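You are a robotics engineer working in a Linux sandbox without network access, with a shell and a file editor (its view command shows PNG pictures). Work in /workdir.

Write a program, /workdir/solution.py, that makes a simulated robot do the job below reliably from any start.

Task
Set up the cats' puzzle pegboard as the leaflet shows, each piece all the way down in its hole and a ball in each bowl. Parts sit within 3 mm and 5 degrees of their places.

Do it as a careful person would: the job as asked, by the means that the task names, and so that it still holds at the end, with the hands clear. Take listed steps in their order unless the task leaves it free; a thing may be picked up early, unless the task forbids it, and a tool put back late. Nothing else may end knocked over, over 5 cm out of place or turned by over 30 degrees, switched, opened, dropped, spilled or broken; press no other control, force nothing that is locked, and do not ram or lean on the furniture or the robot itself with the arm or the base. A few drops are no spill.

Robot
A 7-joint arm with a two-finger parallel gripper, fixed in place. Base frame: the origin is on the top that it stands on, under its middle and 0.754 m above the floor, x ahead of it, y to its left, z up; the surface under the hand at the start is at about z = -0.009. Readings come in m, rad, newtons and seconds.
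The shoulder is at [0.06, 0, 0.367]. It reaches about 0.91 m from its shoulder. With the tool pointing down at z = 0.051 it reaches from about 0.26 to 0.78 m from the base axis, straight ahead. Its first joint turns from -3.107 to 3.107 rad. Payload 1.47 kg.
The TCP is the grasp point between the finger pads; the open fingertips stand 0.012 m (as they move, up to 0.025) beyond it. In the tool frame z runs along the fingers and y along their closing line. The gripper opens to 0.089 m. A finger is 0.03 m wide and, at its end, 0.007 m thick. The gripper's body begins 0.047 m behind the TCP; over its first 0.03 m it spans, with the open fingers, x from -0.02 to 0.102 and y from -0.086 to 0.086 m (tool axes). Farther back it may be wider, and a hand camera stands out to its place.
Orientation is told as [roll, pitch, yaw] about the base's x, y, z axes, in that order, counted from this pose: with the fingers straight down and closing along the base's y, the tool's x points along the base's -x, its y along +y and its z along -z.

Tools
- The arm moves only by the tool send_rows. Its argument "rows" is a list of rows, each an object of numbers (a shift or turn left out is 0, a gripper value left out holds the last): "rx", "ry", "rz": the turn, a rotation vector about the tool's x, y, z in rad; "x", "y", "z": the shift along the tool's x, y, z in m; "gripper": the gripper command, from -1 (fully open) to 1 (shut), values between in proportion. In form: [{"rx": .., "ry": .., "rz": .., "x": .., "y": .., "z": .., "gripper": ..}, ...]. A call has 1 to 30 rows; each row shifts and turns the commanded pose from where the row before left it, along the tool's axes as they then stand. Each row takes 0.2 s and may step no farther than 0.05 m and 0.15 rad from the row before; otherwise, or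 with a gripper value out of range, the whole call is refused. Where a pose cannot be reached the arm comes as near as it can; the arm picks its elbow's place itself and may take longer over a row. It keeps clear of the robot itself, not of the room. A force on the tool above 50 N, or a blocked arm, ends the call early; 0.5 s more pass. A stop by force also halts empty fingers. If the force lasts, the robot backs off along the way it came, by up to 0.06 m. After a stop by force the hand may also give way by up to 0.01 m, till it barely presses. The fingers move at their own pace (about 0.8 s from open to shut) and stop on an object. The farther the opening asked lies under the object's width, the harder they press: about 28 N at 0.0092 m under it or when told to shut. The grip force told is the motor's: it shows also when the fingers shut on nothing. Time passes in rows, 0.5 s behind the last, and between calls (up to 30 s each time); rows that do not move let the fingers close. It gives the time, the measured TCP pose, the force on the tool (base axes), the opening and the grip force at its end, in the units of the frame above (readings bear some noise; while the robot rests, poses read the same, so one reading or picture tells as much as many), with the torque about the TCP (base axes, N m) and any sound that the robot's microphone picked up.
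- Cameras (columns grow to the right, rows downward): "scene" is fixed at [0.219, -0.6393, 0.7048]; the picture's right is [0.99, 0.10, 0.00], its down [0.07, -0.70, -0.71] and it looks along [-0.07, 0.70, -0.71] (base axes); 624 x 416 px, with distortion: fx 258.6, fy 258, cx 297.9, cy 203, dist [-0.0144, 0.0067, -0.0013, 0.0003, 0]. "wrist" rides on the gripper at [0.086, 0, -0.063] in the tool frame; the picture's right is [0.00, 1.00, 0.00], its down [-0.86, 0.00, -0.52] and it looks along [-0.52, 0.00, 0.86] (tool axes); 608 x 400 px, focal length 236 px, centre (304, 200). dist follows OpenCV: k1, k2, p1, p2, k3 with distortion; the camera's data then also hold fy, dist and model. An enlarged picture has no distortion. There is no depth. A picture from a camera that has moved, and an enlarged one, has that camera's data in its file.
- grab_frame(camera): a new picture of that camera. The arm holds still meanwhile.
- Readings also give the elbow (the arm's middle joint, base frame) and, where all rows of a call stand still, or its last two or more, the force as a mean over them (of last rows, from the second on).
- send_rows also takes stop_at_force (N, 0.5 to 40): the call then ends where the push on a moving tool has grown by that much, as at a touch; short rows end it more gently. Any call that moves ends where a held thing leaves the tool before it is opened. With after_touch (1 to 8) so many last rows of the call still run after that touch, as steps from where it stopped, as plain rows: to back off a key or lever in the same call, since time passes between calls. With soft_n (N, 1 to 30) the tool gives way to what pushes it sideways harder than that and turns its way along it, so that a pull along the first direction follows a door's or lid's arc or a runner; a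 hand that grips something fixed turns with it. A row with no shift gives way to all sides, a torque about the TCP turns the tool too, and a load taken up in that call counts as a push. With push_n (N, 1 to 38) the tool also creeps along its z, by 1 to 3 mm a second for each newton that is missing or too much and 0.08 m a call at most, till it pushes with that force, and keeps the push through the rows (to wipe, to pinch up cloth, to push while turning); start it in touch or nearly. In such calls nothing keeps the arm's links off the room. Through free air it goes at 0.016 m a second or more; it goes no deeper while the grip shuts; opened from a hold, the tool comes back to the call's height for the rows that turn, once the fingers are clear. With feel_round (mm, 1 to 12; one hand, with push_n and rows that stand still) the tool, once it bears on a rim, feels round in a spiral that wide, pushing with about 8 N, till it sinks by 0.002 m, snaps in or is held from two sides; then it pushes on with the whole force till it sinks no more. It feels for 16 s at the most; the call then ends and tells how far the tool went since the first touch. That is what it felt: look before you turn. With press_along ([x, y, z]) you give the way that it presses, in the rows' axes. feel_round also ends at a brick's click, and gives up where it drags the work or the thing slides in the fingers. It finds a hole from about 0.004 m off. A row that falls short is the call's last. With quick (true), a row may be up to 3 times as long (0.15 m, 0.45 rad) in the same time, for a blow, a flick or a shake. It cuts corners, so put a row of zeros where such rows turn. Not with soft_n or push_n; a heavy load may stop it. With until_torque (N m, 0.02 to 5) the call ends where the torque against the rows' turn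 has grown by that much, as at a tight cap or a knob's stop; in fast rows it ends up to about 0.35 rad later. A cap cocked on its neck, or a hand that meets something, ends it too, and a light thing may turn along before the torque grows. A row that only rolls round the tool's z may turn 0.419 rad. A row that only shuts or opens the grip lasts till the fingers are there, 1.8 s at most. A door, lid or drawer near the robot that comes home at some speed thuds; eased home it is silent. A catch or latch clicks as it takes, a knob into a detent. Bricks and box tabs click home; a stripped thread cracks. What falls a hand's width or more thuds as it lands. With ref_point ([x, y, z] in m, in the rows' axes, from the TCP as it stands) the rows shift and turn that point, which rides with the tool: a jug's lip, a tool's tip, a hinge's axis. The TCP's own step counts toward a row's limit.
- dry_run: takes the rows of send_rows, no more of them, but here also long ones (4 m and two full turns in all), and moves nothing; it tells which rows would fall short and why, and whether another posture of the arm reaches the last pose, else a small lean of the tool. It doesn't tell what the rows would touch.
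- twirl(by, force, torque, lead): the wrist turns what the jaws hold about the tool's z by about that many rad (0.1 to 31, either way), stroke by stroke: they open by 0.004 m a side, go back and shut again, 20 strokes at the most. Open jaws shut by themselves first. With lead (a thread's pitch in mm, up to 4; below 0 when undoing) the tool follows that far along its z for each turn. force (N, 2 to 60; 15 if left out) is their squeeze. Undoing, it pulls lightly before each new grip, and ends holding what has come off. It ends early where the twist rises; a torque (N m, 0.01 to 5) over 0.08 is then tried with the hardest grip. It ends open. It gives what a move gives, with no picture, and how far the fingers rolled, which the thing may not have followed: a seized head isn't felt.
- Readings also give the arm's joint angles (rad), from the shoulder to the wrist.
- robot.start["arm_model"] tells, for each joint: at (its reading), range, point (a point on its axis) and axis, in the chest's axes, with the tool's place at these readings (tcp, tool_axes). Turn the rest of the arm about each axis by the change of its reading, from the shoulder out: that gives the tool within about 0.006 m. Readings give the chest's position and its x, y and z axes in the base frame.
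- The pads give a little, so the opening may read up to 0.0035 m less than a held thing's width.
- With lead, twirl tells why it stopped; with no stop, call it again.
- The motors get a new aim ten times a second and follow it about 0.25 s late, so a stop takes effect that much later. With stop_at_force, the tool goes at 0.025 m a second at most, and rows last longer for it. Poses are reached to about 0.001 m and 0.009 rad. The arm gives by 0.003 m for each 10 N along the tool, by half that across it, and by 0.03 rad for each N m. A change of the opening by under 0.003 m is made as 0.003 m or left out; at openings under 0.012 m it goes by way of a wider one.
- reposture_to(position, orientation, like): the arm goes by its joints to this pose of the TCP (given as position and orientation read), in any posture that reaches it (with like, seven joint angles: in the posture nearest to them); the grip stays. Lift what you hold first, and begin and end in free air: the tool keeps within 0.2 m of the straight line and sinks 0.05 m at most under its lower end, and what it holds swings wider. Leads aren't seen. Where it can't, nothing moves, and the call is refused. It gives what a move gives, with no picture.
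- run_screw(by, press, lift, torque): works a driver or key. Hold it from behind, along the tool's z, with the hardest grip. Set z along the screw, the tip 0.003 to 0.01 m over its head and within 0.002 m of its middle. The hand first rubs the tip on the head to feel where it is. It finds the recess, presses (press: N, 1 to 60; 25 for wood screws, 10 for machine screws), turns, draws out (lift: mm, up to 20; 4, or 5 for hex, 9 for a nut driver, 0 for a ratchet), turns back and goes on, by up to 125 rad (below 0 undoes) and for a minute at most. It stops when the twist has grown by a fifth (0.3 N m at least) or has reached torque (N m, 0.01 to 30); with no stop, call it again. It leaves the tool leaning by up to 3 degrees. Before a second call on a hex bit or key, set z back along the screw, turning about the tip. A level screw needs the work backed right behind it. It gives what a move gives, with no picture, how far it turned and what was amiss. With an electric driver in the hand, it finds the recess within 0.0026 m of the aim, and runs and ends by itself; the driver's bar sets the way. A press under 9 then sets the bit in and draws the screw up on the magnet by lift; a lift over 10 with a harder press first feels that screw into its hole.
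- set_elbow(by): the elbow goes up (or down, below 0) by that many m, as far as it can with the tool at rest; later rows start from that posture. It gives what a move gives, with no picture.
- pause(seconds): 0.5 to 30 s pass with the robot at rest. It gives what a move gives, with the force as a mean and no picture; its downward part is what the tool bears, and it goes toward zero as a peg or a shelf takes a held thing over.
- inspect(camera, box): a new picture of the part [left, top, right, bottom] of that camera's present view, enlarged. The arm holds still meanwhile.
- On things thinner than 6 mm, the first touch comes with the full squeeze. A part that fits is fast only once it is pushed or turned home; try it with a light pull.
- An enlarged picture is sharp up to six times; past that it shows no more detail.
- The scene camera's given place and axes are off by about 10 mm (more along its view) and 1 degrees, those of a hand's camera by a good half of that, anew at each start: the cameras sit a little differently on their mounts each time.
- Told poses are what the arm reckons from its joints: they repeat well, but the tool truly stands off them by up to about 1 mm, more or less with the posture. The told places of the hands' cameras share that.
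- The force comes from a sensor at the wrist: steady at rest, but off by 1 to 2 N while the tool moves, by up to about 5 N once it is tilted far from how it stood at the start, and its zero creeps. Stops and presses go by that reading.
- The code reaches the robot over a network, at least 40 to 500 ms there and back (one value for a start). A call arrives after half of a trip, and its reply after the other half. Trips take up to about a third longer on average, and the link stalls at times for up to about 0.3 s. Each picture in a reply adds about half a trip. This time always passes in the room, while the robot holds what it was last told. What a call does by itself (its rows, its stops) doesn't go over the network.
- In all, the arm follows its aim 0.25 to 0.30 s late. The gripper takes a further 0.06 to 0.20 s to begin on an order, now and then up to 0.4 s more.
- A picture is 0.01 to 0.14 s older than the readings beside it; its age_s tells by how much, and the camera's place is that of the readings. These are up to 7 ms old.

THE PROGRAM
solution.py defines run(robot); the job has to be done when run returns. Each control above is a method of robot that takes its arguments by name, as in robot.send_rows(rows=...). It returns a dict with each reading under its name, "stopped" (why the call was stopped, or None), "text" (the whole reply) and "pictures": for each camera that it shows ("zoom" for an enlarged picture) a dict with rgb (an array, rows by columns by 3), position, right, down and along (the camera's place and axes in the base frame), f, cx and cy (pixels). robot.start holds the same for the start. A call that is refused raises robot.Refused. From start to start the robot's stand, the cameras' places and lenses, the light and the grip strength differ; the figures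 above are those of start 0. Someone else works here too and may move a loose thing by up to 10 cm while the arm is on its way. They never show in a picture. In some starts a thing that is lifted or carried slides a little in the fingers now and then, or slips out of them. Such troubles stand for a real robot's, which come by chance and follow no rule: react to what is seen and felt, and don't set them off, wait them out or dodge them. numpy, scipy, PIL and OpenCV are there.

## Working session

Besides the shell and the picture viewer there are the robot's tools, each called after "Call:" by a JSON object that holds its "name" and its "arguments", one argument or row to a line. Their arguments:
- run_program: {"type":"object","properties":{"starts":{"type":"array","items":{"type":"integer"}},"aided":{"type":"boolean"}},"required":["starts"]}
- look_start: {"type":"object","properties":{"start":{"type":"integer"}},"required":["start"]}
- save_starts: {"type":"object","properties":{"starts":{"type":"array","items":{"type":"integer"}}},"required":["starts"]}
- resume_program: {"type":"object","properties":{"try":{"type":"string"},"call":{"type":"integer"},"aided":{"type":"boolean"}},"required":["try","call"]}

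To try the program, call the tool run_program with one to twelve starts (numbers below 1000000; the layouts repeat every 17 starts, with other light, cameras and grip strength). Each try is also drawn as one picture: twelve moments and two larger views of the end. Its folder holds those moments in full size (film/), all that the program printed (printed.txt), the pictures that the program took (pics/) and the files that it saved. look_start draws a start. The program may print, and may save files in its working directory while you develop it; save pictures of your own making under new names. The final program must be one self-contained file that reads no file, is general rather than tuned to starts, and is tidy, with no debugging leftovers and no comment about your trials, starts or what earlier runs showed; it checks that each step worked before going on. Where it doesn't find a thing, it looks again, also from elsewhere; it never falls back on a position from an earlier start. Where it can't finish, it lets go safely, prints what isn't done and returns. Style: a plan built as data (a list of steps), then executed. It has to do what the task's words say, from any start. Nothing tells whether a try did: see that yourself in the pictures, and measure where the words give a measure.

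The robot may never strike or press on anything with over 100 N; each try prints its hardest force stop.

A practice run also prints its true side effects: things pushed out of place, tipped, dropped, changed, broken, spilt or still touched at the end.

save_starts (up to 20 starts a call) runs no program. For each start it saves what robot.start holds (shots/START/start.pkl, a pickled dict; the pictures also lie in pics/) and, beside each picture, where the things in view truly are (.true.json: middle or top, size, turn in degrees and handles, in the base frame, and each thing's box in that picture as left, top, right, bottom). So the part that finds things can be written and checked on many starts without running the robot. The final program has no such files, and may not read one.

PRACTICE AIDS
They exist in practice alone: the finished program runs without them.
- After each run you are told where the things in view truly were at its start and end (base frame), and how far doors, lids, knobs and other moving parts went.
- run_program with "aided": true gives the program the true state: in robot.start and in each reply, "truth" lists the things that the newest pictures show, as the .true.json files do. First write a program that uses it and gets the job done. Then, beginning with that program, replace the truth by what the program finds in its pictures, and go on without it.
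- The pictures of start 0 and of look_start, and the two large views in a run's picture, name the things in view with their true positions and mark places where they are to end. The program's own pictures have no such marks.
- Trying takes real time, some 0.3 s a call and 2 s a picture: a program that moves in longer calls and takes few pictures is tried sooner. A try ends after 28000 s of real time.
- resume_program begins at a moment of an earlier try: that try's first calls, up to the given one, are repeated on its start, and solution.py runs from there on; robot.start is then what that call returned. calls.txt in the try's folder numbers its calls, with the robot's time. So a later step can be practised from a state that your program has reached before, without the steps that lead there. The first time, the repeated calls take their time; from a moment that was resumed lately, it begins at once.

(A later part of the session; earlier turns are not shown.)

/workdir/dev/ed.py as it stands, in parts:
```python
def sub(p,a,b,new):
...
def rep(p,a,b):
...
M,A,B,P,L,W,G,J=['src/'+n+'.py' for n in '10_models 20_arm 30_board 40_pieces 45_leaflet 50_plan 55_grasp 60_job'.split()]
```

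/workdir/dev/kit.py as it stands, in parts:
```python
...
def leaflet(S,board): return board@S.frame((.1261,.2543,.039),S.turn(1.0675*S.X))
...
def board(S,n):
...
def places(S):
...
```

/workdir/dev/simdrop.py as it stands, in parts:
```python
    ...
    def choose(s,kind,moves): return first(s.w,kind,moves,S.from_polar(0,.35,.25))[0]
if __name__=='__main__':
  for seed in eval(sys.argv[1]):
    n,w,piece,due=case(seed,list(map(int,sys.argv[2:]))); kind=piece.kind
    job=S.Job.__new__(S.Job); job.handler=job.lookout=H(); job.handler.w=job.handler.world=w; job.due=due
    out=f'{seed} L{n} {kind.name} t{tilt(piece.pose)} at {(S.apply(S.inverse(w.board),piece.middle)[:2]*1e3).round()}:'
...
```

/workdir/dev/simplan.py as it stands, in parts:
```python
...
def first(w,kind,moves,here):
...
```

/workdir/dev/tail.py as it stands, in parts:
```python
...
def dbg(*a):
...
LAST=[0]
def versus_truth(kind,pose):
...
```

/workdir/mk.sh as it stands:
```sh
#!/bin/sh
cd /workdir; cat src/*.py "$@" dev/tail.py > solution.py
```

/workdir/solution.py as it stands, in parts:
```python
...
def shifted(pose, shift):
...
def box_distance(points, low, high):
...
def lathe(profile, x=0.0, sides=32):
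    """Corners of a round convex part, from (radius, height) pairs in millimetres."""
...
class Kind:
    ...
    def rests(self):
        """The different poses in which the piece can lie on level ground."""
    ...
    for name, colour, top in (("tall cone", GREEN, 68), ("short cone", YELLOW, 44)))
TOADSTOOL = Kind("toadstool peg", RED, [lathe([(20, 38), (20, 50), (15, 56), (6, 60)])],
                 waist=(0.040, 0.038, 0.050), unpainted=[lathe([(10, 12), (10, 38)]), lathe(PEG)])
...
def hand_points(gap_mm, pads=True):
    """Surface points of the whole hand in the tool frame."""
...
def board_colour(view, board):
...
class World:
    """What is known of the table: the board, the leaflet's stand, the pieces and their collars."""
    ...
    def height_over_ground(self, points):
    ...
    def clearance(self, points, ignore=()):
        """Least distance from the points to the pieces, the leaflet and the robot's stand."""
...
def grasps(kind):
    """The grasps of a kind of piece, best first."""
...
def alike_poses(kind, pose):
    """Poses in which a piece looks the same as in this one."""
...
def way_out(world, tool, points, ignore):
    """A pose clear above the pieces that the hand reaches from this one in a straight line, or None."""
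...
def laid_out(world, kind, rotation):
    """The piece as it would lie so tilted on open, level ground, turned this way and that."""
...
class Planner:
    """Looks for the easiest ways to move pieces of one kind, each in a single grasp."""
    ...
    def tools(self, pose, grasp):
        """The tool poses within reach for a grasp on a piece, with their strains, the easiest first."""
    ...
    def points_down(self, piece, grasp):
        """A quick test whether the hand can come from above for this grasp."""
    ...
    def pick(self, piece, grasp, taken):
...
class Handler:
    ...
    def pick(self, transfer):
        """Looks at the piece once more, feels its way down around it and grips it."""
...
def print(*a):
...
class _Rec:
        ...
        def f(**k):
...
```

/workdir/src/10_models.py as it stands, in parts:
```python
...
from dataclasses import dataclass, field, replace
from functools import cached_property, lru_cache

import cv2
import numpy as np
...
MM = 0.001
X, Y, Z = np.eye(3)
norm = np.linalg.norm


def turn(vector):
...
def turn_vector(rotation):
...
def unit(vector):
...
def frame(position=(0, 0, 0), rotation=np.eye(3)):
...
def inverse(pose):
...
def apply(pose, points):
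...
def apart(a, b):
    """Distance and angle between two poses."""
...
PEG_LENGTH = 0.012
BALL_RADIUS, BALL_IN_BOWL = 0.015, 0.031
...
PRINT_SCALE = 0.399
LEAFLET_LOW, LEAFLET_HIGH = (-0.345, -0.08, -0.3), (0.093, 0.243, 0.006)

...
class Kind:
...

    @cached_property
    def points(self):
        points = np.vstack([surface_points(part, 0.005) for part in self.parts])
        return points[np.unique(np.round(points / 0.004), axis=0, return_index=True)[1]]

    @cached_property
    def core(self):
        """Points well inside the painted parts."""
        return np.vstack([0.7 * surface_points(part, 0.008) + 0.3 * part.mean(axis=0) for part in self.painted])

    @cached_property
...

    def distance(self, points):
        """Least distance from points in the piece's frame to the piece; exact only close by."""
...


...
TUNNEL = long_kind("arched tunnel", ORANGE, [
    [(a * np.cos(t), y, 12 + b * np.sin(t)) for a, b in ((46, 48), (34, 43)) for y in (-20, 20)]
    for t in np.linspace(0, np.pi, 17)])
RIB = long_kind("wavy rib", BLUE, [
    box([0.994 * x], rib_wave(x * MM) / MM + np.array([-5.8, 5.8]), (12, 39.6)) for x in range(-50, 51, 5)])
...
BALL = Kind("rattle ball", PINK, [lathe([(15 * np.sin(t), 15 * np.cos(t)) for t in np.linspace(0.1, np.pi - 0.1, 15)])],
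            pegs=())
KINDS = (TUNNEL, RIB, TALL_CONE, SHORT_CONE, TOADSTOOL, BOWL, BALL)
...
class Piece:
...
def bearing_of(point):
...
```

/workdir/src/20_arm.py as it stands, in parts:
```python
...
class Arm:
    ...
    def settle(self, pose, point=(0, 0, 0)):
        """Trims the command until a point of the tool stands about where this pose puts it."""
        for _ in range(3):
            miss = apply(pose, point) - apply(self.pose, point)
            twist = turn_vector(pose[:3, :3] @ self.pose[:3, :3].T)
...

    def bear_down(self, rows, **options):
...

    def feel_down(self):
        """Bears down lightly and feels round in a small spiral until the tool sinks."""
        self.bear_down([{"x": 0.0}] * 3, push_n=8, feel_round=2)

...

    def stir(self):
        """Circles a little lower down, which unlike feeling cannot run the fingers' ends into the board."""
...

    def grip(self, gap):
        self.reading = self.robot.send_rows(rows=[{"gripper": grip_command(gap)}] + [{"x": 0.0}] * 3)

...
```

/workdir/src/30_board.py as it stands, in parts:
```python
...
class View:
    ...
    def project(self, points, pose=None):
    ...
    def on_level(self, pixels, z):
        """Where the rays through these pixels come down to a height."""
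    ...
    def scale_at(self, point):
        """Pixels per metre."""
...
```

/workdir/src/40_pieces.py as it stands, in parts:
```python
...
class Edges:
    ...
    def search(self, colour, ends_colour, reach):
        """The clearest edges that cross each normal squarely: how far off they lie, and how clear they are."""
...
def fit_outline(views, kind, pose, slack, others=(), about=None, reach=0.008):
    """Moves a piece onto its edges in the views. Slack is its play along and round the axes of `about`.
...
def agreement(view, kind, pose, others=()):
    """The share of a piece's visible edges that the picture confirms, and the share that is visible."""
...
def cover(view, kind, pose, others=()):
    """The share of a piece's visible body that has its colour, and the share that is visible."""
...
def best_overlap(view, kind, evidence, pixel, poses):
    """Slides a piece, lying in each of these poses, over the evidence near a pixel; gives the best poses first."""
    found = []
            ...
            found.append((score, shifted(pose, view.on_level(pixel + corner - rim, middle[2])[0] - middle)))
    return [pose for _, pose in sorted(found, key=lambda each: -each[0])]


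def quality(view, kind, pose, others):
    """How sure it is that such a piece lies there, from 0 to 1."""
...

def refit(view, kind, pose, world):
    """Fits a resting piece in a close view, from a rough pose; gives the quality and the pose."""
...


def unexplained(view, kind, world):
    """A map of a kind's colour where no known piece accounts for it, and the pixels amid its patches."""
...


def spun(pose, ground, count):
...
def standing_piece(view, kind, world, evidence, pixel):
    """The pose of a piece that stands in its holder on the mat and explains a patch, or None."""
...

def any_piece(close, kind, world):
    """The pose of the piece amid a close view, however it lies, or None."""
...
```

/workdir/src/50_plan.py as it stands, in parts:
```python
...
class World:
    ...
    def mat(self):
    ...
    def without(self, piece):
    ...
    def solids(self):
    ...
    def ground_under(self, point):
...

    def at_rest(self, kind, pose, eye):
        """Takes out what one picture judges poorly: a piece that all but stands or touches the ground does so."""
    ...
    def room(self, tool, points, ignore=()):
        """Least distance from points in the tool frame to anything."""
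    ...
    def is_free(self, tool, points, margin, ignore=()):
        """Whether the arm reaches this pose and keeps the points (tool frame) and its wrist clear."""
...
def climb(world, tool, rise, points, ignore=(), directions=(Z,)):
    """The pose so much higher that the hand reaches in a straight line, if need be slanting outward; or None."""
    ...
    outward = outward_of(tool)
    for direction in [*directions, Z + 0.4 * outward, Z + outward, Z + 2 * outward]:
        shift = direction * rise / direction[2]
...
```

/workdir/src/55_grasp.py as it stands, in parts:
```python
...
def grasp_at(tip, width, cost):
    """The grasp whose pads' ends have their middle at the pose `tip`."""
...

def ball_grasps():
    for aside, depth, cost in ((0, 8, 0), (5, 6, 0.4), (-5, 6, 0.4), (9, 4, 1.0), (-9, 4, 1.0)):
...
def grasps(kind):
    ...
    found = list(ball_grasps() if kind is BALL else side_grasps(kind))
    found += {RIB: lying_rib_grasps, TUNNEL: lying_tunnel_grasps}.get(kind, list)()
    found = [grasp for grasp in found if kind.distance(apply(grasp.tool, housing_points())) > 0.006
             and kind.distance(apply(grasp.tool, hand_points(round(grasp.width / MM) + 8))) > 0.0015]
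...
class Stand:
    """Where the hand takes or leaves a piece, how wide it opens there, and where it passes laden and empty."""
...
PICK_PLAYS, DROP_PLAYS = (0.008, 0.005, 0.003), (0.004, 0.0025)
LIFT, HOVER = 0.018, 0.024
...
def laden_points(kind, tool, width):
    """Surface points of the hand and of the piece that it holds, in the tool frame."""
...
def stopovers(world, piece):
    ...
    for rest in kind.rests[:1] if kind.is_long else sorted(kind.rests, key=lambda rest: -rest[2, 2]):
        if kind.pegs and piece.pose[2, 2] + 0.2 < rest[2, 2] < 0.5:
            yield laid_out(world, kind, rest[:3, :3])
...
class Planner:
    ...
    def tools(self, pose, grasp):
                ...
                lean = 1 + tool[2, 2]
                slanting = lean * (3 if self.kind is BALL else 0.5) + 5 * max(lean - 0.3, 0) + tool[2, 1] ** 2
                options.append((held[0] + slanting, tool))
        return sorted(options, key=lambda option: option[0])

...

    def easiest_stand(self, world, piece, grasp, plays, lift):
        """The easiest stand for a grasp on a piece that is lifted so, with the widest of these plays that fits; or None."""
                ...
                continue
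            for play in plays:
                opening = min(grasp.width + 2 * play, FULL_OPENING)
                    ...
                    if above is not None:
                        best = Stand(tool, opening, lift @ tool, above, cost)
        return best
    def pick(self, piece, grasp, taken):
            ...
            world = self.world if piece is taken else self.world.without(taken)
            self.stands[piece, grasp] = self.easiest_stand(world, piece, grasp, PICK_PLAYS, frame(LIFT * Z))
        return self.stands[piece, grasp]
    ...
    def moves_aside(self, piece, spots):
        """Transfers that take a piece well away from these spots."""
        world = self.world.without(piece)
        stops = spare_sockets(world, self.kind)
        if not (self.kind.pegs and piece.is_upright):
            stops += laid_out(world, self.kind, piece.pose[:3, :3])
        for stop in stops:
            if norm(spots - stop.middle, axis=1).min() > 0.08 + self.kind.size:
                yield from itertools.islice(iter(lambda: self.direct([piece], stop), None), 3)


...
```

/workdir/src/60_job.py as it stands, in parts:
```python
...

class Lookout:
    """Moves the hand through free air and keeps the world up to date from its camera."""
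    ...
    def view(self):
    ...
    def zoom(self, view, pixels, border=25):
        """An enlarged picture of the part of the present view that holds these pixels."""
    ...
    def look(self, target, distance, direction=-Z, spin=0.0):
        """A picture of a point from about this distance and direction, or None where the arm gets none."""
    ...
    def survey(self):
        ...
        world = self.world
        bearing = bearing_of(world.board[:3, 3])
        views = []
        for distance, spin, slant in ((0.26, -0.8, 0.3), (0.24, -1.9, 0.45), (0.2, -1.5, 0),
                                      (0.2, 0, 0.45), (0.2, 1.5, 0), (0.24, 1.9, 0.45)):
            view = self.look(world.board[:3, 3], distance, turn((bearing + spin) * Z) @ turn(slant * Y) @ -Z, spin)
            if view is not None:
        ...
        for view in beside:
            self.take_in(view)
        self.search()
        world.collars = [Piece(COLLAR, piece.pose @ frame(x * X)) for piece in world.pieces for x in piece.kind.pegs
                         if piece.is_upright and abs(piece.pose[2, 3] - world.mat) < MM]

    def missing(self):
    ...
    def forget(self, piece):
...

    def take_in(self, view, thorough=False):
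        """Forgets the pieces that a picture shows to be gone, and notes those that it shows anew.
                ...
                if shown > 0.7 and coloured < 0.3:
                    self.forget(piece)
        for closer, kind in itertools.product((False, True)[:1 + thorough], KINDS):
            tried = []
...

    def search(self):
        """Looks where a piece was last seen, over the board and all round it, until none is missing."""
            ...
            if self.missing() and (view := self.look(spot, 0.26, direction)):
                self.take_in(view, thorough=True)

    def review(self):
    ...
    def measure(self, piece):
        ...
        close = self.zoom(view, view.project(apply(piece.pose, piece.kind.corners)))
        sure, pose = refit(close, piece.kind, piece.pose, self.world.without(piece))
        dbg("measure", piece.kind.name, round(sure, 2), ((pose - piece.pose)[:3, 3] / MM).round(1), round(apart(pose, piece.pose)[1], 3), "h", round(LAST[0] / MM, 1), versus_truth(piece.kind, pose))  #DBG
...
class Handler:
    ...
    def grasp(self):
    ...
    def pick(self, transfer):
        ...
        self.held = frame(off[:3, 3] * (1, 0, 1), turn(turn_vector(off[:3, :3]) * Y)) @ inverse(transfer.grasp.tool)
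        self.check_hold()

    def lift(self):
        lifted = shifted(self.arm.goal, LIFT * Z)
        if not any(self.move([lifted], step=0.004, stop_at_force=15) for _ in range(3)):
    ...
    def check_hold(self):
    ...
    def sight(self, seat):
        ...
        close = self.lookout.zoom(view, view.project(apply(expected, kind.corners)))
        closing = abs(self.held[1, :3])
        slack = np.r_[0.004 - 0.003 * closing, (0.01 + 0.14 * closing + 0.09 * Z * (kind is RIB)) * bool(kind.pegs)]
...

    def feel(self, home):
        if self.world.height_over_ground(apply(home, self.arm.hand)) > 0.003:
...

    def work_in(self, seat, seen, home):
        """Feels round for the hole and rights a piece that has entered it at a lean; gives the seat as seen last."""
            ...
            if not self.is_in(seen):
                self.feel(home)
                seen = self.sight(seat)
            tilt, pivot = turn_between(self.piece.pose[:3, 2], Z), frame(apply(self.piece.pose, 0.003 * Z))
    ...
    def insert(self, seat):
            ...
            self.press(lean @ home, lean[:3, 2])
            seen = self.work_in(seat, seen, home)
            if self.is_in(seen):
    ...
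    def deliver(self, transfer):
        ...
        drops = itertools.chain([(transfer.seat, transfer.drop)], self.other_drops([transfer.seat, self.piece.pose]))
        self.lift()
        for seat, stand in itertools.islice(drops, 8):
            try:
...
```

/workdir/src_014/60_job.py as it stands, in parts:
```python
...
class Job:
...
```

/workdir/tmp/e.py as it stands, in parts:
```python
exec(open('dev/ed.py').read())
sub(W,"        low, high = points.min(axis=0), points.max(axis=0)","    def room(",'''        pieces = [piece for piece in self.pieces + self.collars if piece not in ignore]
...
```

```bash
cd /workdir && cp -r src /tmp/src_021 && cat dev/ed.py && python - <<'E'
exec(open('dev/ed.py').read())
# --- arm
sub(A,'    def stir(self):','    def grip(self, gap):','')
rep(A,'''    def feel_down(self):
        """Bears down lightly and feels round in a small spiral until the tool sinks."""
        self.bear_down([{"x": 0.0}] * 3, push_n=8, feel_round=2)''','''    def feel_down(self, scope):
        """Bears down lightly and feels round in a spiral so wide until the tool sinks."""
        self.bear_down([{"x": 0.0}] * 3, push_n=8, feel_round=round(scope / MM))''')
sub(J,'    def feel(self, home):','    def work_in(','')
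rep(J,'def work_in(self, seat, seen, home):','def work_in(self, seat, seen, scope):')
rep(J,'''                self.feel(home)
''','''                self.arm.feel_down(scope)
                self.check_hold()
''')
rep(J,'''        for _ in range(3):
            home, lean =''','''        for scope in (0.002, 0.004, 0.004):
            home, lean =''')
rep(J,'self.work_in(seat, seen, home)','self.work_in(seat, seen, scope)')
# --- sight
sub(J,'        closing = abs(self.held[1, :3])','        self.check_hold()\n        on_board','''        pose = held_piece(close, kind, expected, self.world.without(self.piece).solids())
        self.held = inverse(self.arm.pose) @ pose
''')
# --- pieces
sub(P,'def refit(view','def unexplained(','''def refit(views, kind, pose, world):
    """Fits a resting piece in close views, from a rough pose."""
    slack = [0.006] * 3 + [0.15 * bool(kind.pegs)] * 2 + [0.15 * kind.is_long]
    return fit_outline(views, kind, pose, slack, world.solids(), about=pose @ frame(kind.middle))


def held_piece(close, kind, expected, others):
    """The pose of the piece between the fingers, in which it may have slid or turned."""
    closing = abs(close.tool[:3, 1] @ expected[:3, :3])
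    slack = np.r_[0.004 - 0.003 * closing, (0.01 + 0.14 * closing + 0.09 * Z * (kind is RIB)) * bool(kind.pegs)]
    pads = close.tool @ frame(0.012 * Z)
    best = 0.6, expected
    for scope, angle in [(1, 0)] + [(2, angle) for angle in (0, 0.25, -0.25, 0.5, -0.5, 0.75, -0.75)]:
        guess = pads @ frame(rotation=turn(angle * Y)) @ inverse(pads) @ expected
        pose = fit_outline([close], kind, guess, scope * slack, others, guess @ frame(kind.middle), scope * 0.008)
        match, _ = agreement(close, kind, pose, others)
        dbg("sight", (apply(inverse(expected) @ pose, kind.middle) - kind.middle).round(4) / MM, np.degrees(turn_vector((inverse(expected) @ pose)[:3, :3])).round(1), round(match, 2), versus_truth(kind, pose))  #DBG
        best = max(best, (match, pose), key=score_of)
        if match > 0.8:
            break
    return best[1]


''')
sub(P,'def any_piece(',None,'''def likely_poses(close, kind, world):
    """Poses in which a piece may explain the patch amid a close view, each after its quality, the best first."""
    evidence, patches = unexplained(close, kind, world)
    poses = []
    for pixel, attitude in itertools.product(patches[:1], kind.attitudes):
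        ground = world.ground_under(close.on_level(pixel, world.mat + 0.03)[0])
        count = 24 if kind.is_long or abs(attitude[2, 2]) < 0.99 else 1
        poses += [refit([close], kind, pose, world)
                  for pose in best_overlap(close, kind, evidence, pixel, spun(attitude, ground, count))[:4]]
    fits = sorted(((quality(close, kind, pose, world.solids()), pose) for pose in poses), key=score_of, reverse=True)
    dbg("any", kind.name, [(round(float(q), 2), round(float(p[2, 2]), 2)) for q, p in fits[:5]])  #DBG
    return [fit for fit in fits[:3] if score_of(fit) > 0.5]


def joint_fit(closes, kind, pose, world):
    """Fits a piece in views from several sides; gives its quality in each, the best first, and the pose."""
    pose, others = refit(closes, kind, pose, world), world.solids()
    trimmed = [fit_outline([close], kind, pose, (MM, MM, MM, 0, 0, 0), others, reach=0.003) for close in closes]
    return sorted((quality(close, kind, each, others) for close, each in zip(closes, trimmed)), reverse=True), pose
''')
rep(P,'''over the evidence near a pixel; gives the best poses first."""''','''over the evidence near a pixel; gives distinct poses, the best first."""''')
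rep(P,'''    return [pose for _, pose in sorted(found, key=lambda each: -each[0])]
''','''    distinct = []
    for _, pose in sorted(found, key=score_of, reverse=True):
        if all(apart(pose, other)[1] > 0.3 for other in distinct):
            distinct.append(pose)
    return distinct
''')
rep(M,'norm = np.linalg.norm\n','norm = np.linalg.norm\nscore_of = itemgetter(0)\n')
rep(M,'from functools import cached_property, lru_cache\n','from functools import cached_property, lru_cache\nfrom operator import itemgetter\n')
rep(M,'''    def distance(self, points):''','''    @cached_property
    def attitudes(self):
        """Poses near which the piece may be found: standing, lying or leaning on something."""
        if not self.pegs:
            return [frame(BALL_RADIUS * Z), frame(BALL_IN_BOWL * Z)]
        leans = [turn(tilt * X) for tilt in (0.7, 1.15, 2.0, 2.5)
                 if all(abs(np.arccos(np.clip(rest[2, 2], -1, 1)) - tilt) > 0.25 for rest in self.rests)]
        return [frame(-PEG_LENGTH / 2 * Z)] + self.rests + [frame(-min(self.corners @ lean[2]) * Z, lean) for lean in leans]

    def distance(self, points):''')
# --- lookout
sub(J,'    def take_in(self','    def search(self):','''    def take_in(self, view):
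        """Forgets the pieces that a picture shows to be gone, and notes the missing ones that stand on the mat."""
        world = self.world
        for piece in list(world.pieces):
            if unit(view.pose[:3, 3] - piece.middle)[2] > 0.6:
                coloured, shown = cover(view, piece.kind, piece.pose, world.without(piece).solids())
                if shown > 0.7 and coloured < 0.3:
                    self.forget(piece)
        for kind in sorted(self.missing().elements(), key=KINDS.index):
            evidence, patches = unexplained(view, kind, world)
            poses = (standing_piece(view, kind, world, evidence, pixel) for pixel in patches[:5])
            for pose in itertools.islice((pose for pose in poses if pose is not None), 1):
                world.pieces.append(Piece(kind, pose))
                if world.collars: dbg("found", kind.name, False, versus_truth(kind, pose))  #DBG

    def close_up(self, view, kind, point):
        return self.zoom(view, view.project(point[None]), 1.7 * kind.size * view.scale_at(point))

    def leads(self, view):
        """Close pictures of whatever may be a missing piece, with its likely poses and its kind, the best first."""
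        leads = []
        for kind in self.missing():
            for pixel in unexplained(view, kind, self.world)[1][:4]:
                close = self.close_up(view, kind, view.on_level(pixel, self.world.mat + 0.03)[0])
                if fits := likely_poses(close, kind, self.world):
                    leads.append((close, fits, kind))
        return sorted(leads, key=lambda lead: -score_of(lead[1][0]))

    def follow_up(self, close, fits, kind):
        """Looks at a lead from three more sides, and notes the piece if at least two pictures agree on it."""
        closes, middle = [close], apply(fits[0][1], kind.middle)
        for spin in (-1.7, 0, 1.7):
            if view := self.look(middle, 0.2, slanting(middle, spin, 0.55), spin):
                closes.append(self.close_up(view, kind, middle))
                fits = fits + likely_poses(closes[-1], kind, self.world)
        qualities, pose = max((joint_fit(closes, kind, pose, self.world) for _, pose in fits), key=lambda fit: sum(fit[0]))
        dbg("found", kind.name, np.round(qualities, 2), versus_truth(kind, pose))  #DBG
        if min(qualities[:2]) > SURE:
            self.world.pieces.append(Piece(kind, self.world.at_rest(kind, pose, middle + Z)))

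''')
rep(J,'''                self.take_in(view, thorough=True)
''','''                self.take_in(view)
                for close, fits, kind in self.leads(view):
                    if self.missing()[kind] and self.world.is_vacant(apply(fits[0][1], kind.middle), kind):
                        self.follow_up(close, fits, kind)
''')
sub(J,'        sure, pose = refit(close','        else:\n            self.forget(piece)','''        world = self.world.without(piece)
        pose = refit([close], piece.kind, piece.pose, world)
        sure = quality(close, piece.kind, pose, world.solids())
        pose = world.at_rest(piece.kind, pose, close.pose[:3, 3])
        dbg("measure", piece.kind.name, round(sure, 2), ((pose - piece.pose)[:3, 3] / MM).round(1), round(apart(pose, piece.pose)[1], 3), "h", round(LAST[0] / MM, 1), versus_truth(piece.kind, pose))  #DBG
        if sure > SURE:
            piece.pose = pose
''')
rep(J,'''class Lookout:''','''SURE = 0.7


def slanting(target, spin, slant):
    """A line of sight that comes down on a point at a slant, from beyond it if the spin is zero."""
    return turn((bearing_of(target) + spin) * Z) @ turn(slant * Y) @ -Z


class Lookout:''')
rep(J,"turn((bearing + spin) * Z) @ turn(slant * Y) @ -Z, spin)","slanting(world.board[:3, 3], spin, slant), spin)")
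rep(J,'''        bearing = bearing_of(world.board[:3, 3])
        views = []''','''        views = []''')
rep(W,'''    def at_rest(self''','''    def is_vacant(self, point, kind):
        """Whether no piece of this kind is known to have its middle about there."""
        return all(norm(piece.middle - point) > 0.015 for piece in self.pieces if piece.kind is kind)

    def at_rest(self''')
# --- grasps
rep(G,'''def ball_grasps():''','''def end_grasps(kind):
    """Grasps on the foot and the top of a round piece that lies against something."""
    for depth in (0.006, 0.003):
        tip = frame(kind.middle, turn(np.pi / 2 * Y)) @ frame(depth * Z, turn(np.pi / 2 * Z))
        yield from (grasp_at(tip @ frame(rotation=turn(flip * Z)), kind.high[2], 5 - 100 * depth) for flip in (0, np.pi))


def ball_grasps():''')
rep(G,'''    found += {RIB: lying_rib_grasps, TUNNEL: lying_tunnel_grasps}.get(kind, list)()
''','''    found += end_grasps(kind) if kind.waist else {RIB: lying_rib_grasps, TUNNEL: lying_tunnel_grasps}.get(kind, list)()
''')
rep(G,'''                slanting = lean * (3 if self.kind is BALL else 0.5) + 5 * max(lean - 0.3, 0) + tool[2, 1] ** 2
                options.append((held[0] + slanting, tool))
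        return sorted(options, key=lambda option: option[0])''','''                awkward = lean * (3 if self.kind is BALL else 0.5) + 5 * max(lean - 0.3, 0) + tool[2, 1] ** 2
                flat_sight = 4 * max(0.4 + 0.7 * (tool[2, 2] - tool[2, 0]), 0) * (pose[2, 2] > 0.99)
                options.append((held[0] + awkward + flat_sight, tool))
        return sorted(options, key=score_of)''')
E
./mk.sh dev/e11.py && python dev/lint.py
```

```text
def sub(p,a,b,new):
    s=open(p).read(); i=s.index(a); j=s.index(b,i) if b else len(s); open(p,'w').write(s[:i]+new+s[j:])
def rep(p,a,b):
    s=open(p).read(); assert s.count(a)==1,(a,s.count(a)); open(p,'w').write(s.replace(a,b))
M,A,B,P,L,W,G,J=['src/'+n+'.py' for n in '10_models 20_arm 30_board 40_pieces 45_leaflet 50_plan 55_grasp 60_job'.split()]
undefined {} unused []
```

```bash
cd /workdir && export OMP_NUM_THREADS=1 OPENBLAS_NUM_THREADS=1 && cat > /tmp/t.py <<'E'
import sys,time; sys.path[:0]=['.','dev']
import solution as S, rec, kit, numpy as np
S.dbg=lambda *a:print(*a)
class R: truth=None
S._ROBOT=R
def load(run):
    V,board,start=rec.views('runs/'+run,S); D={i:(v,t) for i,c,v,t in V}
    v0=V[0][2]; white=S.board_colour(v0,board)/S.CREAM
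    for v,t in D.values(): v.white=white
    return D,S.World(board,kit.leaflet(S,board))
D,w=load('021_start16'); k=S.TOADSTOOL; closes=[];fits=[]
for i in (330,346,338):
    t=time.time(); v,R.truth=D[i]; closes.append(v); f=S.likely_poses(v,k,w); fits+=f
    print(i,[S.versus_truth(k,p) for _,p in f],round(time.time()-t,1))
    t=time.time(); q,p=max((S.joint_fit(closes,k,p,w) for _,p in fits),key=lambda f:sum(f[0])); print('  joint',np.round(q,2),S.versus_truth(k,p),round(time.time()-t,1))
D,w=load('021_start5'); v,R.truth=D[952]; print([S.versus_truth(k,p) for _,p in S.likely_poses(v,k,w)])
for i in (115,123,147):
  v,R.truth=D[i]; k=S.RIB
  seat=w.board@kit.places(S)[1].pose
  for e in S.alike_poses(k,S.shifted(seat,S.HOVER*S.Z))[:1]:
    t=time.time(); S.held_piece(v,k,e,w.solids()); print(round(time.time()-t,1))
D,w=load('021_start9'); v,R.truth=D[79]; k=S.TUNNEL; t=time.time(); print([S.versus_truth(k,p) for _,p in S.likely_poses(v,k,w)],round(time.time()-t,1))
print([(k.name,len(k.attitudes),sum(g.cost>4.3 and abs(g.tool[2,1])>.99 for g in S.grasps(k))) for k in S.KINDS])
E
python /tmp/t.py
```

```text
any toadstool peg [(0.99, 0.75), (0.96, -0.81), (0.96, 0.88), (0.94, -0.71), (0.9, -0.73)]
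330 ['| err [ 1.7 -3.  -5.7] tilt 41/42', '| err [-4.6  9.8 16.1] tilt 144/42', '| err [-9.1 -4.7 -9.7] tilt 29/42'] 1.0
  joint [0.98] | err [ 1.7 -3.  -5.8] tilt 41/42 0.2
any toadstool peg [(0.89, 0.74), (0.89, 0.73), (0.87, 0.73), (0.83, 0.8), (0.82, -1.0)]
346 ['| err [ 0.4 -0.8 -3.3] tilt 43/42', '| err [ 0.4 -0.8 -3.3] tilt 43/42', '| err [ 0.5 -0.9 -3.2] tilt 43/42'] 1.0
  joint [0.94 0.65] | err [-7.5  8.4 19.5] tilt 158/42 0.6
any toadstool peg [(0.91, 0.73), (0.89, 0.73), (0.85, 0.58), (0.5, 0.14), (0.49, 0.96)]
338 ['| err [ 0.6 -0.5 -0. ] tilt 43/42', '| err [ 0.5 -0.4 -0.1] tilt 43/42', '| err [ 1.2 -1.6  0.8] tilt 55/42'] 1.0
  joint [0.91 0.89 0.84] | err [ 0.3 -0.4 -0.2] tilt 43/42 1.6
any toadstool peg [(0.92, 0.74), (0.92, 0.74), (0.81, 0.71), (0.8, 0.9), (0.77, 0.72)]
['| err [ 0.2 -0.2 -2.9] tilt 43/42', '| err [ 0.2 -0.2 -2.9] tilt 43/42', '| err [-17.6  -6.9  -7.4] tilt 45/42']
sight [ 0.5 -2.1  6. ] [-0.8 -2.4 -2.3] 0.46 | err [13.6  1.8  2.4] tilt 3/23
sight [-1.5 -3.4  7.7] [-3.8 -3.9 -3.7] 0.42 | err [15.6  2.9  4.1] tilt 5/23
sight [ 2.6  1.1 -3.3] [-4.6 16.6  2.8] 0.51 | err [11.3 -1.3 -6.9] tilt 17/23
sight [13.9  0.9  3.7] [  3.4 -23.3  -2. ] 0.97 | err [ 0.1 -0.3  0.1] tilt 24/23
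0.4
sight [11.1  0.9  3.6] [ 0.8 -9.9 -2.4] 0.47 | err [ 1.8 -0.4 -0. ] tilt 10/24
sight [13.1  1.1  3.9] [  3.6 -23.5  -2.5] 0.96 | err [-0.1 -0.5  0.3] tilt 24/24
0.2
sight [-1.  -1.7  6.9] [-0.3 -3.2 -3. ] 0.44 | err [14.1  2.3  4.3] tilt 3/23
sight [9.1 1.1 7.8] [ 3.3 -3.2 -1.9] 0.39 | err [3.8 0.2 5.2] tilt 5/23
sight [-1.4 -2.3  6.2] [-0.4 -2.5 -3.7] 0.45 | err [14.5  2.9  3.6] tilt 3/23
sight [13.1  1.7  3.5] [  4.3 -23.   -2.5] 0.97 | err [-0.2 -0.1  0.9] tilt 23/23
0.4
any arched tunnel [(0.87, 0.58), (0.8, 0.55), (0.5, 0.95), (0.48, 0.75), (0.48, 0.96)]
['| err [ 0.5 -0.5  0.6] tilt 55/53', '| err [-3.8 -4.1  2.5] tilt 57/53'] 4.2
[('arched tunnel', 8, np.int64(0)), ('wavy rib', 8, np.int64(0)), ('tall cone', 8, np.int64(4)), ('short cone', 8, np.int64(4)), ('toadstool peg', 8, np.int64(4)), ('paw bowl', 8, np.int64(4)), ('rattle ball', 2, 0)]
```

```bash
cd /workdir && export OMP_NUM_THREADS=1 OPENBLAS_NUM_THREADS=1 && python - <<'E'
exec(open('dev/ed.py').read())
rep(M,"lathe([(20, 38), (20, 50), (15, 56), (6, 60)])","lathe([(19.75, 38), (19.75, 50), (14.8, 56), (6, 60)])")
s=open('dev/simdrop.py').read()
i=s.index("if __name__")
body=s[i:].split('\n')
s=s[:i]+'''def solve(seed,n,w,piece,due):
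    kind=piece.kind
'''+'\n'.join(body[3:])+'''
if __name__=='__main__':
  for seed in eval(sys.argv[1]): solve(seed,*case(seed,list(map(int,sys.argv[2:]))))
'''
open('dev/simdrop.py','w').write(s)
E
./mk.sh dev/e11.py; cat dev/simplan.py | head -20; cat > dev/simcase.py <<'E'
"""simcase.py run:call:place-index ... : plans the recovery of the stray seen in that zoom"""
import sys,re; sys.path[:0]=['.','dev']
import solution as S, rec, kit, simdrop, numpy as np
class R: truth=None
S._ROBOT=R
def case(run,call,i):
    V,board,start=rec.views('runs/'+run,S); v=[v for j,c,v,t in V if j==call][0]; v.white=S.board_colour(V[0][2],board)/S.CREAM
    n=int(run.split('start')[1]); kit.board=lambda S,n:board; w=kit.world(S,n); P=kit.places(S); loose=list(w.pieces)
    for pl in P[:i]:
        p=[p for p in loose if p.kind is pl.kind][0]; loose.remove(p); p.pose=w.board@pl.pose
    kind=P[i].kind; piece=[p for p in loose if p.kind is kind][0]
    piece.pose=S.likely_poses(v,kind,w.without(piece))[0][1]; piece.pose=S.shifted(piece.pose,max(0,-w.height_over_ground(S.apply(piece.pose,kind.corners)))*S.Z)
    return n,w,piece,P[:i]+[p for p in P[i:] if p.kind is kind]
if __name__=='__main__':
  for a in sys.argv[1:]:
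    run,call,i=a.split(':'); simdrop.solve(a,*case(run,int(call),int(i)))
E
(python dev/simcase.py 021_start2:83:1 021_start6:75:0 021_start6:200:3 > /tmp/a.txt 2>&1 &  python dev/simcase.py 021_start9:79:0 021_start16:338:9 021_start5:952:9 021_start5:297:3 021_start3:263:3 > /tmp/b.txt 2>&1; wait); cat /tmp/a.txt /tmp/b.txt
```

```text
import os; os.environ['OPENBLAS_NUM_THREADS']='1'
import sys,time,itertools; sys.path[:0]=['.','dev']
import solution as S, kit, numpy as np
def first(w,kind,moves,here):
    pl=S.Planner(w,kind); nr=0
    for tr in itertools.islice(moves(pl),60):
        there=next(S.routes(w,here,tr.pick.above,S.hand_points(round(tr.pick.opening*1e3))),None)
        if there and S.carrying_way(w,tr): return tr,nr
        pl.refuse(tr.drop if there else tr.pick); nr+=1
    return None,nr
if __name__=='__main__':
  t=time.time(); print([len(S.grasps(k)) for k in S.KINDS],time.time()-t)
  for n in map(int,sys.argv[1:]):
    w=kit.world(S,n); loose=list(w.pieces); here=S.from_polar(0,.35,.25); out=''; T=time.time()
    for pl in kit.places(S):
        t=time.time(); seat=w.board@pl.pose
        tr,nr=first(w,pl.kind,lambda p:p.moves([p for p in loose if p.kind is pl.kind],seat),here)
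        if nr: out+=f" refused{nr}"
        if tr: here=tr.drop.above
        if tr is None: out+=f' {pl.kind.name[:3]}:NONE({time.time()-t:.0f}s)'; continue
OK   021_start2:83:1 L2 wavy rib t90 at [-101. -103.]: stop90(4.3,44/45,7s) seat(2.6,45/45,1s)
Traceback (most recent call last):
  File "/workdir/dev/simcase.py", line 16, in <module>
    run,call,i=a.split(':'); simdrop.solve(a,*case(run,int(call),int(i)))
                                              ~~~~^^^^^^^^^^^^^^^^^^^^^^
  File "/workdir/dev/simcase.py", line 12, in case
    piece.pose=S.likely_poses(v,kind,w.without(piece))[0][1]; piece.pose=S.shifted(piece.pose,max(0,-w.height_over_ground(S.apply(piece.pose,kind.corners)))*S.Z)
               ~~~~~~~~~~~~~~~~~~~~~~~~~~~~~~~~~~~~~~~^^^
IndexError: list index out of range
FAIL 021_start9:79:0 L9 arched tunnel t54 at [230.   7.]: aside-tal(0.4,0/0,16s) NONE(14s)
OK   021_start16:338:9 L16 toadstool peg t43 at [-180.  -32.]:
OK   021_start5:952:9 L5 toadstool peg t42 at [-186.  -31.]:
OK   021_start5:297:3 L5 tall cone t94 at [52. 89.]: seat(5.2,34/60,1s)
OK   021_start3:263:3 L3 tall cone t94 at [205.  26.]: seat(6.2,54/40,1s)
```

```bash
cd /workdir && export OMP_NUM_THREADS=1 OPENBLAS_NUM_THREADS=1 && python - <<'E'
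exec(open('dev/ed.py').read())
rep(P,'''    distinct = []
    for _, pose in sorted(found, key=score_of, reverse=True):
        if all(apart(pose, other)[1] > 0.3 for other in distinct):
            distinct.append(pose)
    return distinct
''','''    best = []
    for _, pose in sorted(found, key=score_of, reverse=True):
        if len(best) < 4 or all(apart(pose, other)[1] > 0.4 for other in best):
            best.append(pose)
    return best
''')
rep(P,'''over the evidence near a pixel; gives distinct poses, the best first."""''','''over the evidence near a pixel.

    Gives the best few poses, then others that differ clearly from them.
    """''')
rep(P,"spun(attitude, ground, count))[:4]]","spun(attitude, ground, count))[:7]]")
rep(G,"        if kind.pegs and piece.pose[2, 2] + 0.2 < rest[2, 2] < 0.5:","        if kind.pegs and min(piece.pose[2, 2] + 0.2, -0.3) < rest[2, 2] < 0.5:")
E
./mk.sh dev/e11.py; (python dev/simcase.py 021_start6:200:3 021_start6:75:0  > /tmp/a.txt 2>&1 &  python dev/simcase.py 021_start9:79:0 > /tmp/b.txt 2>&1; wait); cat /tmp/a.txt /tmp/b.txt
```

```text
FAIL 021_start6:200:3 L6 tall cone t96 at [ 75. 217.]: NONE(7s)
FAIL 021_start6:75:0 L6 arched tunnel t165 at [ 115. -178.]: NONE(3s)
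FAIL 021_start9:79:0 L9 arched tunnel t54 at [230.   7.]: aside-tal(0.4,0/0,18s) NONE(14s)
```

```bash
cd /workdir && export OMP_NUM_THREADS=1 OPENBLAS_NUM_THREADS=1 && cat > dev/why.py <<'E'
"""why.py run:call:place : what stands in the way of each grasp"""
import sys; sys.path[:0]=['.','dev']
import solution as S, simcase, numpy as np
def why(w,piece,top=8):
    rows=[]; pl=S.Planner(w,piece.kind); G=S.grasps(piece.kind)
    for gi,g in enumerate(G):
        if not pl.points_down(piece,g): continue
        for strain,tool in pl.tools(piece.pose,g):
            P=S.apply(tool,S.hand_points(round(g.width*1e3)+6))
            c=dict(ground=w.height_over_ground(P),plate=S.box_distance(P,S.PLATE_LOW,S.PLATE_HIGH).min(),leaf=S.box_distance(S.apply(S.inverse(w.leaflet),P),S.LEAFLET_LOW,S.LEAFLET_HIGH).min(),all=w.clearance(P,[piece]))
            rows.append((round(min(c.values())*1e3,1),gi,round(g.width,3),round(np.degrees(np.arccos(-tool[2,2]))),{k:round(float(v)*1e3,1) for k,v in c.items()}))
    for r in sorted(rows,key=lambda r:-r[0])[:top]: print(*r,'pick',bool(pl.pick(piece,G[r[1]],piece)))
    P=S.apply(piece.pose,piece.kind.points); print('own',w.clearance(P,[piece]),w.height_over_ground(P),'picks',[i for i,g in enumerate(G) if pl.pick(piece,g,piece)][:20],len(G))
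if __name__=='__main__':
  for a in sys.argv[1:]:
    run,call,i=a.split(':'); n,w,piece,due=simcase.case(run,int(call),int(i)); print(a); why(w,piece,5)
E
python dev/why.py 021_start6:200:3 021_start6:75:0 021_start9:79:0
```

```text
021_start6:200:3
-3.9 1102 0.022 45 {'ground': -3.9, 'plate': 120.1, 'leaf': -3.5, 'all': -3.5} pick False
-3.9 1103 0.022 45 {'ground': -3.9, 'plate': 120.1, 'leaf': -3.5, 'all': -3.5} pick False
-4.0 769 0.022 45 {'ground': -4.0, 'plate': 118.5, 'leaf': -3.8, 'all': -3.8} pick False
-4.0 770 0.022 45 {'ground': -4.0, 'plate': 118.5, 'leaf': -3.8, 'all': -3.8} pick False
-4.0 1131 0.022 45 {'ground': -4.0, 'plate': 121.9, 'leaf': -3.3, 'all': -3.3} pick False
own -0.0070300398283852875 -0.0004965409001199406 picks [] 1162
021_start6:75:0
15.2 2276 0.013 58 {'ground': 15.2, 'plate': 15.4, 'leaf': 369.8, 'all': 15.4} pick False
11.7 2280 0.013 49 {'ground': 15.3, 'plate': 11.7, 'leaf': 380.2, 'all': 11.7} pick False
11.0 2275 0.013 56 {'ground': 19.3, 'plate': 11.0, 'leaf': 291.1, 'all': 11.0} pick False
10.6 2279 0.013 46 {'ground': 19.2, 'plate': 10.6, 'leaf': 303.3, 'all': 10.6} pick False
8.8 2281 0.013 49 {'ground': 8.8, 'plate': 11.7, 'leaf': 358.4, 'all': 11.7} pick False
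own 0.01401708630414763 0.0 picks [] 3401
021_start9:79:0
4.2 2268 0.013 36 {'ground': 4.2, 'plate': 189.0, 'leaf': 43.5, 'all': 6.6} pick False
4.2 2269 0.013 36 {'ground': 4.2, 'plate': 176.2, 'leaf': 98.1, 'all': 6.6} pick False
3.8 2266 0.013 36 {'ground': 3.8, 'plate': 208.1, 'leaf': 137.4, 'all': 9.0} pick False
2.2 652 0.04 54 {'ground': 2.2, 'plate': 45.3, 'leaf': 196.5, 'all': 4.4} pick False
2.0 653 0.04 54 {'ground': 2.0, 'plate': 45.3, 'leaf': 196.5, 'all': 4.4} pick False
own -0.001133848678093085 0.0 picks [] 3401
```

```bash
cd /workdir && export OMP_NUM_THREADS=1 OPENBLAS_NUM_THREADS=1 && python - <<'E'
exec(open('dev/ed.py').read())
rep(M,"(0.093, 0.243, 0.006)","(0.093, 0.243, 0.002)")
sub(G,'def end_grasps(kind):','def ball_grasps','''def end_grasps(kind):
    """Grasps on the foot and the top of a round piece that lies against something."""
    for depth, aside, flip in itertools.product((0.006, 0.003, 0), (0, -0.011, 0.011), (-1, 1)):
        tip = frame(kind.middle, turn(np.pi / 2 * Y)) @ frame((0, aside, depth), turn(flip * np.pi / 2 * Z))
        yield grasp_at(tip, kind.high[2], 5 - 100 * depth + 20 * abs(aside))


''')
sub(G,'    def easiest_stand(','            for play in plays:','''    def hover(self, world, piece, grasp, tool, lift):
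        """The tool's pose once the piece is lifted so, or in any way if none is given; None if there is no room."""
        points = laden_points(self.kind, grasp.tool, grasp.width)
        if lift is None:
            return climb(world, tool, LIFT, points, [piece], [Z + aside for aside in (0, X / 2, Y / 2, -X / 2, -Y / 2)])
        return lift @ tool if world.is_free(lift @ tool, points, 0.002, [piece]) else None

    def easiest_stand(self, world, piece, grasp, plays, lift):
        """The easiest stand for a grasp on a piece, with the widest of these plays that fits; or None."""
        best = None
        for strain, tool in self.tools(piece.pose, grasp):
            if best and strain >= best.cost:
                break
            if (not world.is_free(tool, hand_points(round(grasp.width / MM)), 0.002, [piece])
                    or (hover := self.hover(world, piece, grasp, tool, lift)) is None):
                continue
''')
rep(G,"Stand(tool, opening, lift @ tool, above, cost)","Stand(tool, opening, hover, above, cost)")
rep(G,'''            self.stands[piece, grasp] = self.easiest_stand(world, piece, grasp, PICK_PLAYS, frame(LIFT * Z))''','''            lift = frame(LIFT * Z) if piece.is_upright and self.kind.pegs else None
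            self.stands[piece, grasp] = self.easiest_stand(world, piece, grasp, PICK_PLAYS, lift)''')
rep(W,"Z + outward, Z + 2 * outward]","Z + outward, Z + 2 * outward, Z + 4 * outward]")
rep(J,'''    def lift(self):
        lifted = shifted(self.arm.goal, LIFT * Z)''','''    def lift(self, stand):
        lifted = shifted(self.arm.goal, (stand.hover - stand.tool)[:3, 3])''')
rep(J,"        self.lift()\n","        self.lift(transfer.pick)\n")
E
./mk.sh dev/e11.py; (python dev/simcase.py 021_start6:200:3 021_start6:75:0  > /tmp/a.txt 2>&1 &  python dev/simcase.py 021_start9:79:0 > /tmp/b.txt 2>&1; wait); cat /tmp/a.txt /tmp/b.txt
```

```text
FAIL 021_start6:200:3 L6 tall cone t96 at [ 75. 217.]: NONE(7s)
OK   021_start6:75:0 L6 arched tunnel t165 at [ 115. -178.]: stop90(4.0,49/45,3s) seat(5.4,45/45,0s)
OK   021_start9:79:0 L9 arched tunnel t54 at [230.   7.]: stop90(3.5,36/0,4s) seat(5.1,35/55,0s)
```

```bash
cd /workdir && export OMP_NUM_THREADS=1 OPENBLAS_NUM_THREADS=1 && python dev/why.py 021_start6:200:3; python - <<'E'
import sys; sys.path[:0]=['.','dev']
import solution as S, simcase, numpy as np, rec, re
n,w,piece,due=simcase.case('021_start6',200,3)
print(piece.middle, w.mat, S.apply(S.inverse(w.board),piece.pose[:3,3]), S.apply(S.inverse(w.board)@piece.pose,(0,0,.068)))
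print(S.apply(S.inverse(w.board)@w.leaflet,[(0,-.08,0),(0,-.07,0),(0,-.06,0)]))
E
python dev/show.py 021_start6 1.4 200
```

```text
021_start6:200:3
1.1 1096 0.068 60 {'ground': 1.1, 'plate': 43.1, 'leaf': 2.2, 'all': 2.2} pick False
1.0 1127 0.068 6 {'ground': 3.0, 'plate': 182.7, 'leaf': 1.0, 'all': 1.0} pick False
0.4 1124 0.068 60 {'ground': 0.4, 'plate': 41.7, 'leaf': 5.2, 'all': 5.2} pick False
-0.4 1099 0.068 6 {'ground': 0.0, 'plate': 182.7, 'leaf': -0.4, 'all': -0.4} pick False
-0.8 1026 0.068 60 {'ground': -0.4, 'plate': 44.6, 'leaf': -0.8, 'all': -0.8} pick False
own -0.0030300398283852874 -0.0004965409001199406 picks [] 1176
[ 0.37983005 -0.31847378  0.00696017] 0.0007999999999999986 [ 0.10914979  0.21626522 -0.00613088] [ 0.04156716  0.21751529 -0.01354877]
[[ 0.1261      0.21571474 -0.0310798 ]
 [ 0.1261      0.2205379  -0.02231982]
 [ 0.1261      0.22536106 -0.01355985]]
```

View /workdir/tmp/m.png

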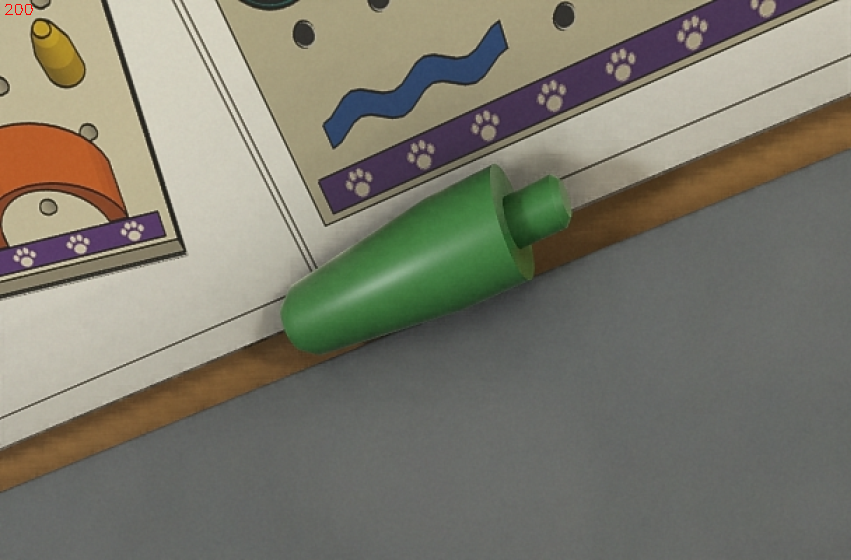

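```bash
cd /workdir && export OMP_NUM_THREADS=1 OPENBLAS_NUM_THREADS=1 && sed -i 's/(0, -0.011, 0.011), (-1, 1)/(0, -0.013, 0.013), (-1, 1)/' src/55_grasp.py && sed -i 's/^SEED, ODDS = .*/SEED, ODDS = 2, (0.5, 0.6, 1.0, 1.0, 0.7, 0.6, 0.5)/' dev/e11.py && ./mk.sh dev/e11.py && python dev/lint.py; (python dev/simcase.py 021_start6:200:3  > /tmp/a.txt 2>&1; python dev/simplan.py 0 2 3 7 10 12 14 15 >> /tmp/a.txt 2>&1 &  python dev/simplan.py 1 4 5 6 8 9 11 13 16 > /tmp/b.txt 2>&1; wait); cut -c1-230 /tmp/a.txt /tmp/b.txt
```

```text
undefined {} unused []
FAIL 021_start6:200:3 L6 tall cone t96 at [ 75. 217.]: NONE(6s)
[3401, 2105, 1176, 1176, 1734, 1785, 5] 7.667874574661255
0 15s  arc:0.9+0.1+0.6@30(12s) sho:0.4+0.2+0.0@0(0s)
2 11s  arc:0.7+0.0+0.7@20(8s) sho:0.4+0.4+0.0@0(0s)
3 8s  arc:0.3+0.0+0.3@10(3s) wav:0.6+0.1+0.6@10(3s)
7 6s  wav:1.0+0.1+0.4@20(4s) rat:0.0+0.1+0.5@0(0s)
10 15s  wav:2.3+0.3+0.5@40(13s) rat:0.0+0.1+0.5@17(0s) rat:0.0+0.1+0.5@17(0s)
12 18s  arc:1.2+0.0+0.4@20(15s) wav:0.4+0.0+0.2@10(0s)
14 7s  arc:0.6+0.0+0.1@10(5s)
15 12s  arc:0.9+0.1+0.3@30(9s)
[3401, 2105, 1176, 1176, 1734, 1785, 5] 7.725072145462036
1 6s  wav:0.8+0.1+0.1@20(0s) paw:0.7+0.3+0.1@40(2s) rat:0.0+0.1+0.5@17(0s) rat:0.4+0.4+0.5@32(0s)
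4 6s  wav:0.8+0.0+0.1@20(0s) sho:0.8+0.1+0.0@10(1s) paw:0.8+0.5+0.1@40(2s) rat:0.0+0.1+0.5@0(0s) rat:0.0+0.1+0.5@17(0s) rat:0.4+0.7+0.5@32(0s)
5 3s  wav:0.5+0.1+0.0@10(0s) sho:0.4+0.2+0.0@0(0s) rat:0.0+0.0+0.5@0(0s) rat:0.0+0.1+0.5@17(0s)
6 2s 
8 5s  wav:0.7+0.0+0.1@20(0s) sho:0.4+0.3+0.0@0(0s) paw:0.7+0.3+0.1@40(2s) rat:0.0+0.1+0.5@17(0s) rat:0.4+0.4+0.5@32(0s)
9 2s 
11 5s  wav:0.7+0.0+0.1@20(0s) sho:0.6+0.1+0.0@10(0s) paw:0.7+0.4+0.1@40(2s) rat:0.0+0.1+0.5@17(0s) rat:0.4+0.6+0.5@32(0s)
13 3s  wav:0.6+0.1+0.1@20(0s) paw:0.4+0.2+0.1@30(1s) rat:0.0+0.1+0.5@17(0s) rat:0.0+0.2+0.5@17(0s)
16 5s  wav:0.7+0.1+0.1@20(0s) paw:0.7+0.2+0.1@40(2s) rat:0.0+0.1+0.5@17(0s) rat:0.4+0.4+0.5@17(0s)
```

```bash
cd /workdir && export OMP_NUM_THREADS=1 OPENBLAS_NUM_THREADS=1 && python dev/why.py 021_start6:200:3; python - <<'E'
import sys; sys.path[:0]=['.','dev']
import solution as S, simcase, numpy as np, rec, re
n,w,piece,due=simcase.case('021_start6',200,3)
pl=S.Planner(w,piece.kind)
for gi,g in enumerate(S.grasps(piece.kind)):
    if g.width>.06:
        for s,tool in pl.tools(piece.pose,g):
            if w.is_free(tool,S.hand_points(68),.002,[piece]): print(gi,pl.hover(w,piece,g,tool,None) is not None,[ (round(w.room(tool,S.hand_points(o),[piece]),4), S.way_out(w,tool,S.hand_points(o),[]) is not None) for o in (84,78,74)])
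print(len(S.laid_out(w.without(piece),piece.kind,piece.kind.rests[0][:3,:3])))
E
```

```text
021_start6:200:3
2.8 1131 0.068 6 {'ground': 3.0, 'plate': 180.7, 'leaf': 2.8, 'all': 2.8} pick False
2.2 1099 0.068 60 {'ground': 2.8, 'plate': 44.7, 'leaf': 2.2, 'all': 2.2} pick False
1.7 1128 0.068 60 {'ground': 1.7, 'plate': 43.4, 'leaf': 5.1, 'all': 5.1} pick False
0.0 1102 0.068 6 {'ground': 0.0, 'plate': 180.7, 'leaf': 1.4, 'all': 1.4} pick False
-0.8 1042 0.068 60 {'ground': 1.3, 'plate': 46.2, 'leaf': -0.8, 'all': -0.8} pick False
own -0.0030300398283852874 -0.0004965409001199406 picks [] 1176
32
```

```bash
cd /workdir && export OMP_NUM_THREADS=1 OPENBLAS_NUM_THREADS=1 && sed -i 's/(0.006, 0.003, 0), (0, -0.013/(0.006, 0.003, 0.001, -0.001), (0, -0.013/' src/55_grasp.py && ./mk.sh dev/e11.py && python dev/simcase.py 021_start6:200:3; mkdir -p /tmp/bg && cp solution.py /tmp/bg/ && cp -r dev /tmp/bg/ && cd /tmp/bg && (nohup python dev/simdrop.py "range(1000,1120)" 0 1 2 3 4 5 6 > /tmp/bg/out.txt 2>&1 &)
```

```text
OK   021_start6:200:3 L6 tall cone t96 at [ 75. 217.]: stop95(6.1,6/5,21s) seat(5.5,55/40,1s)
```

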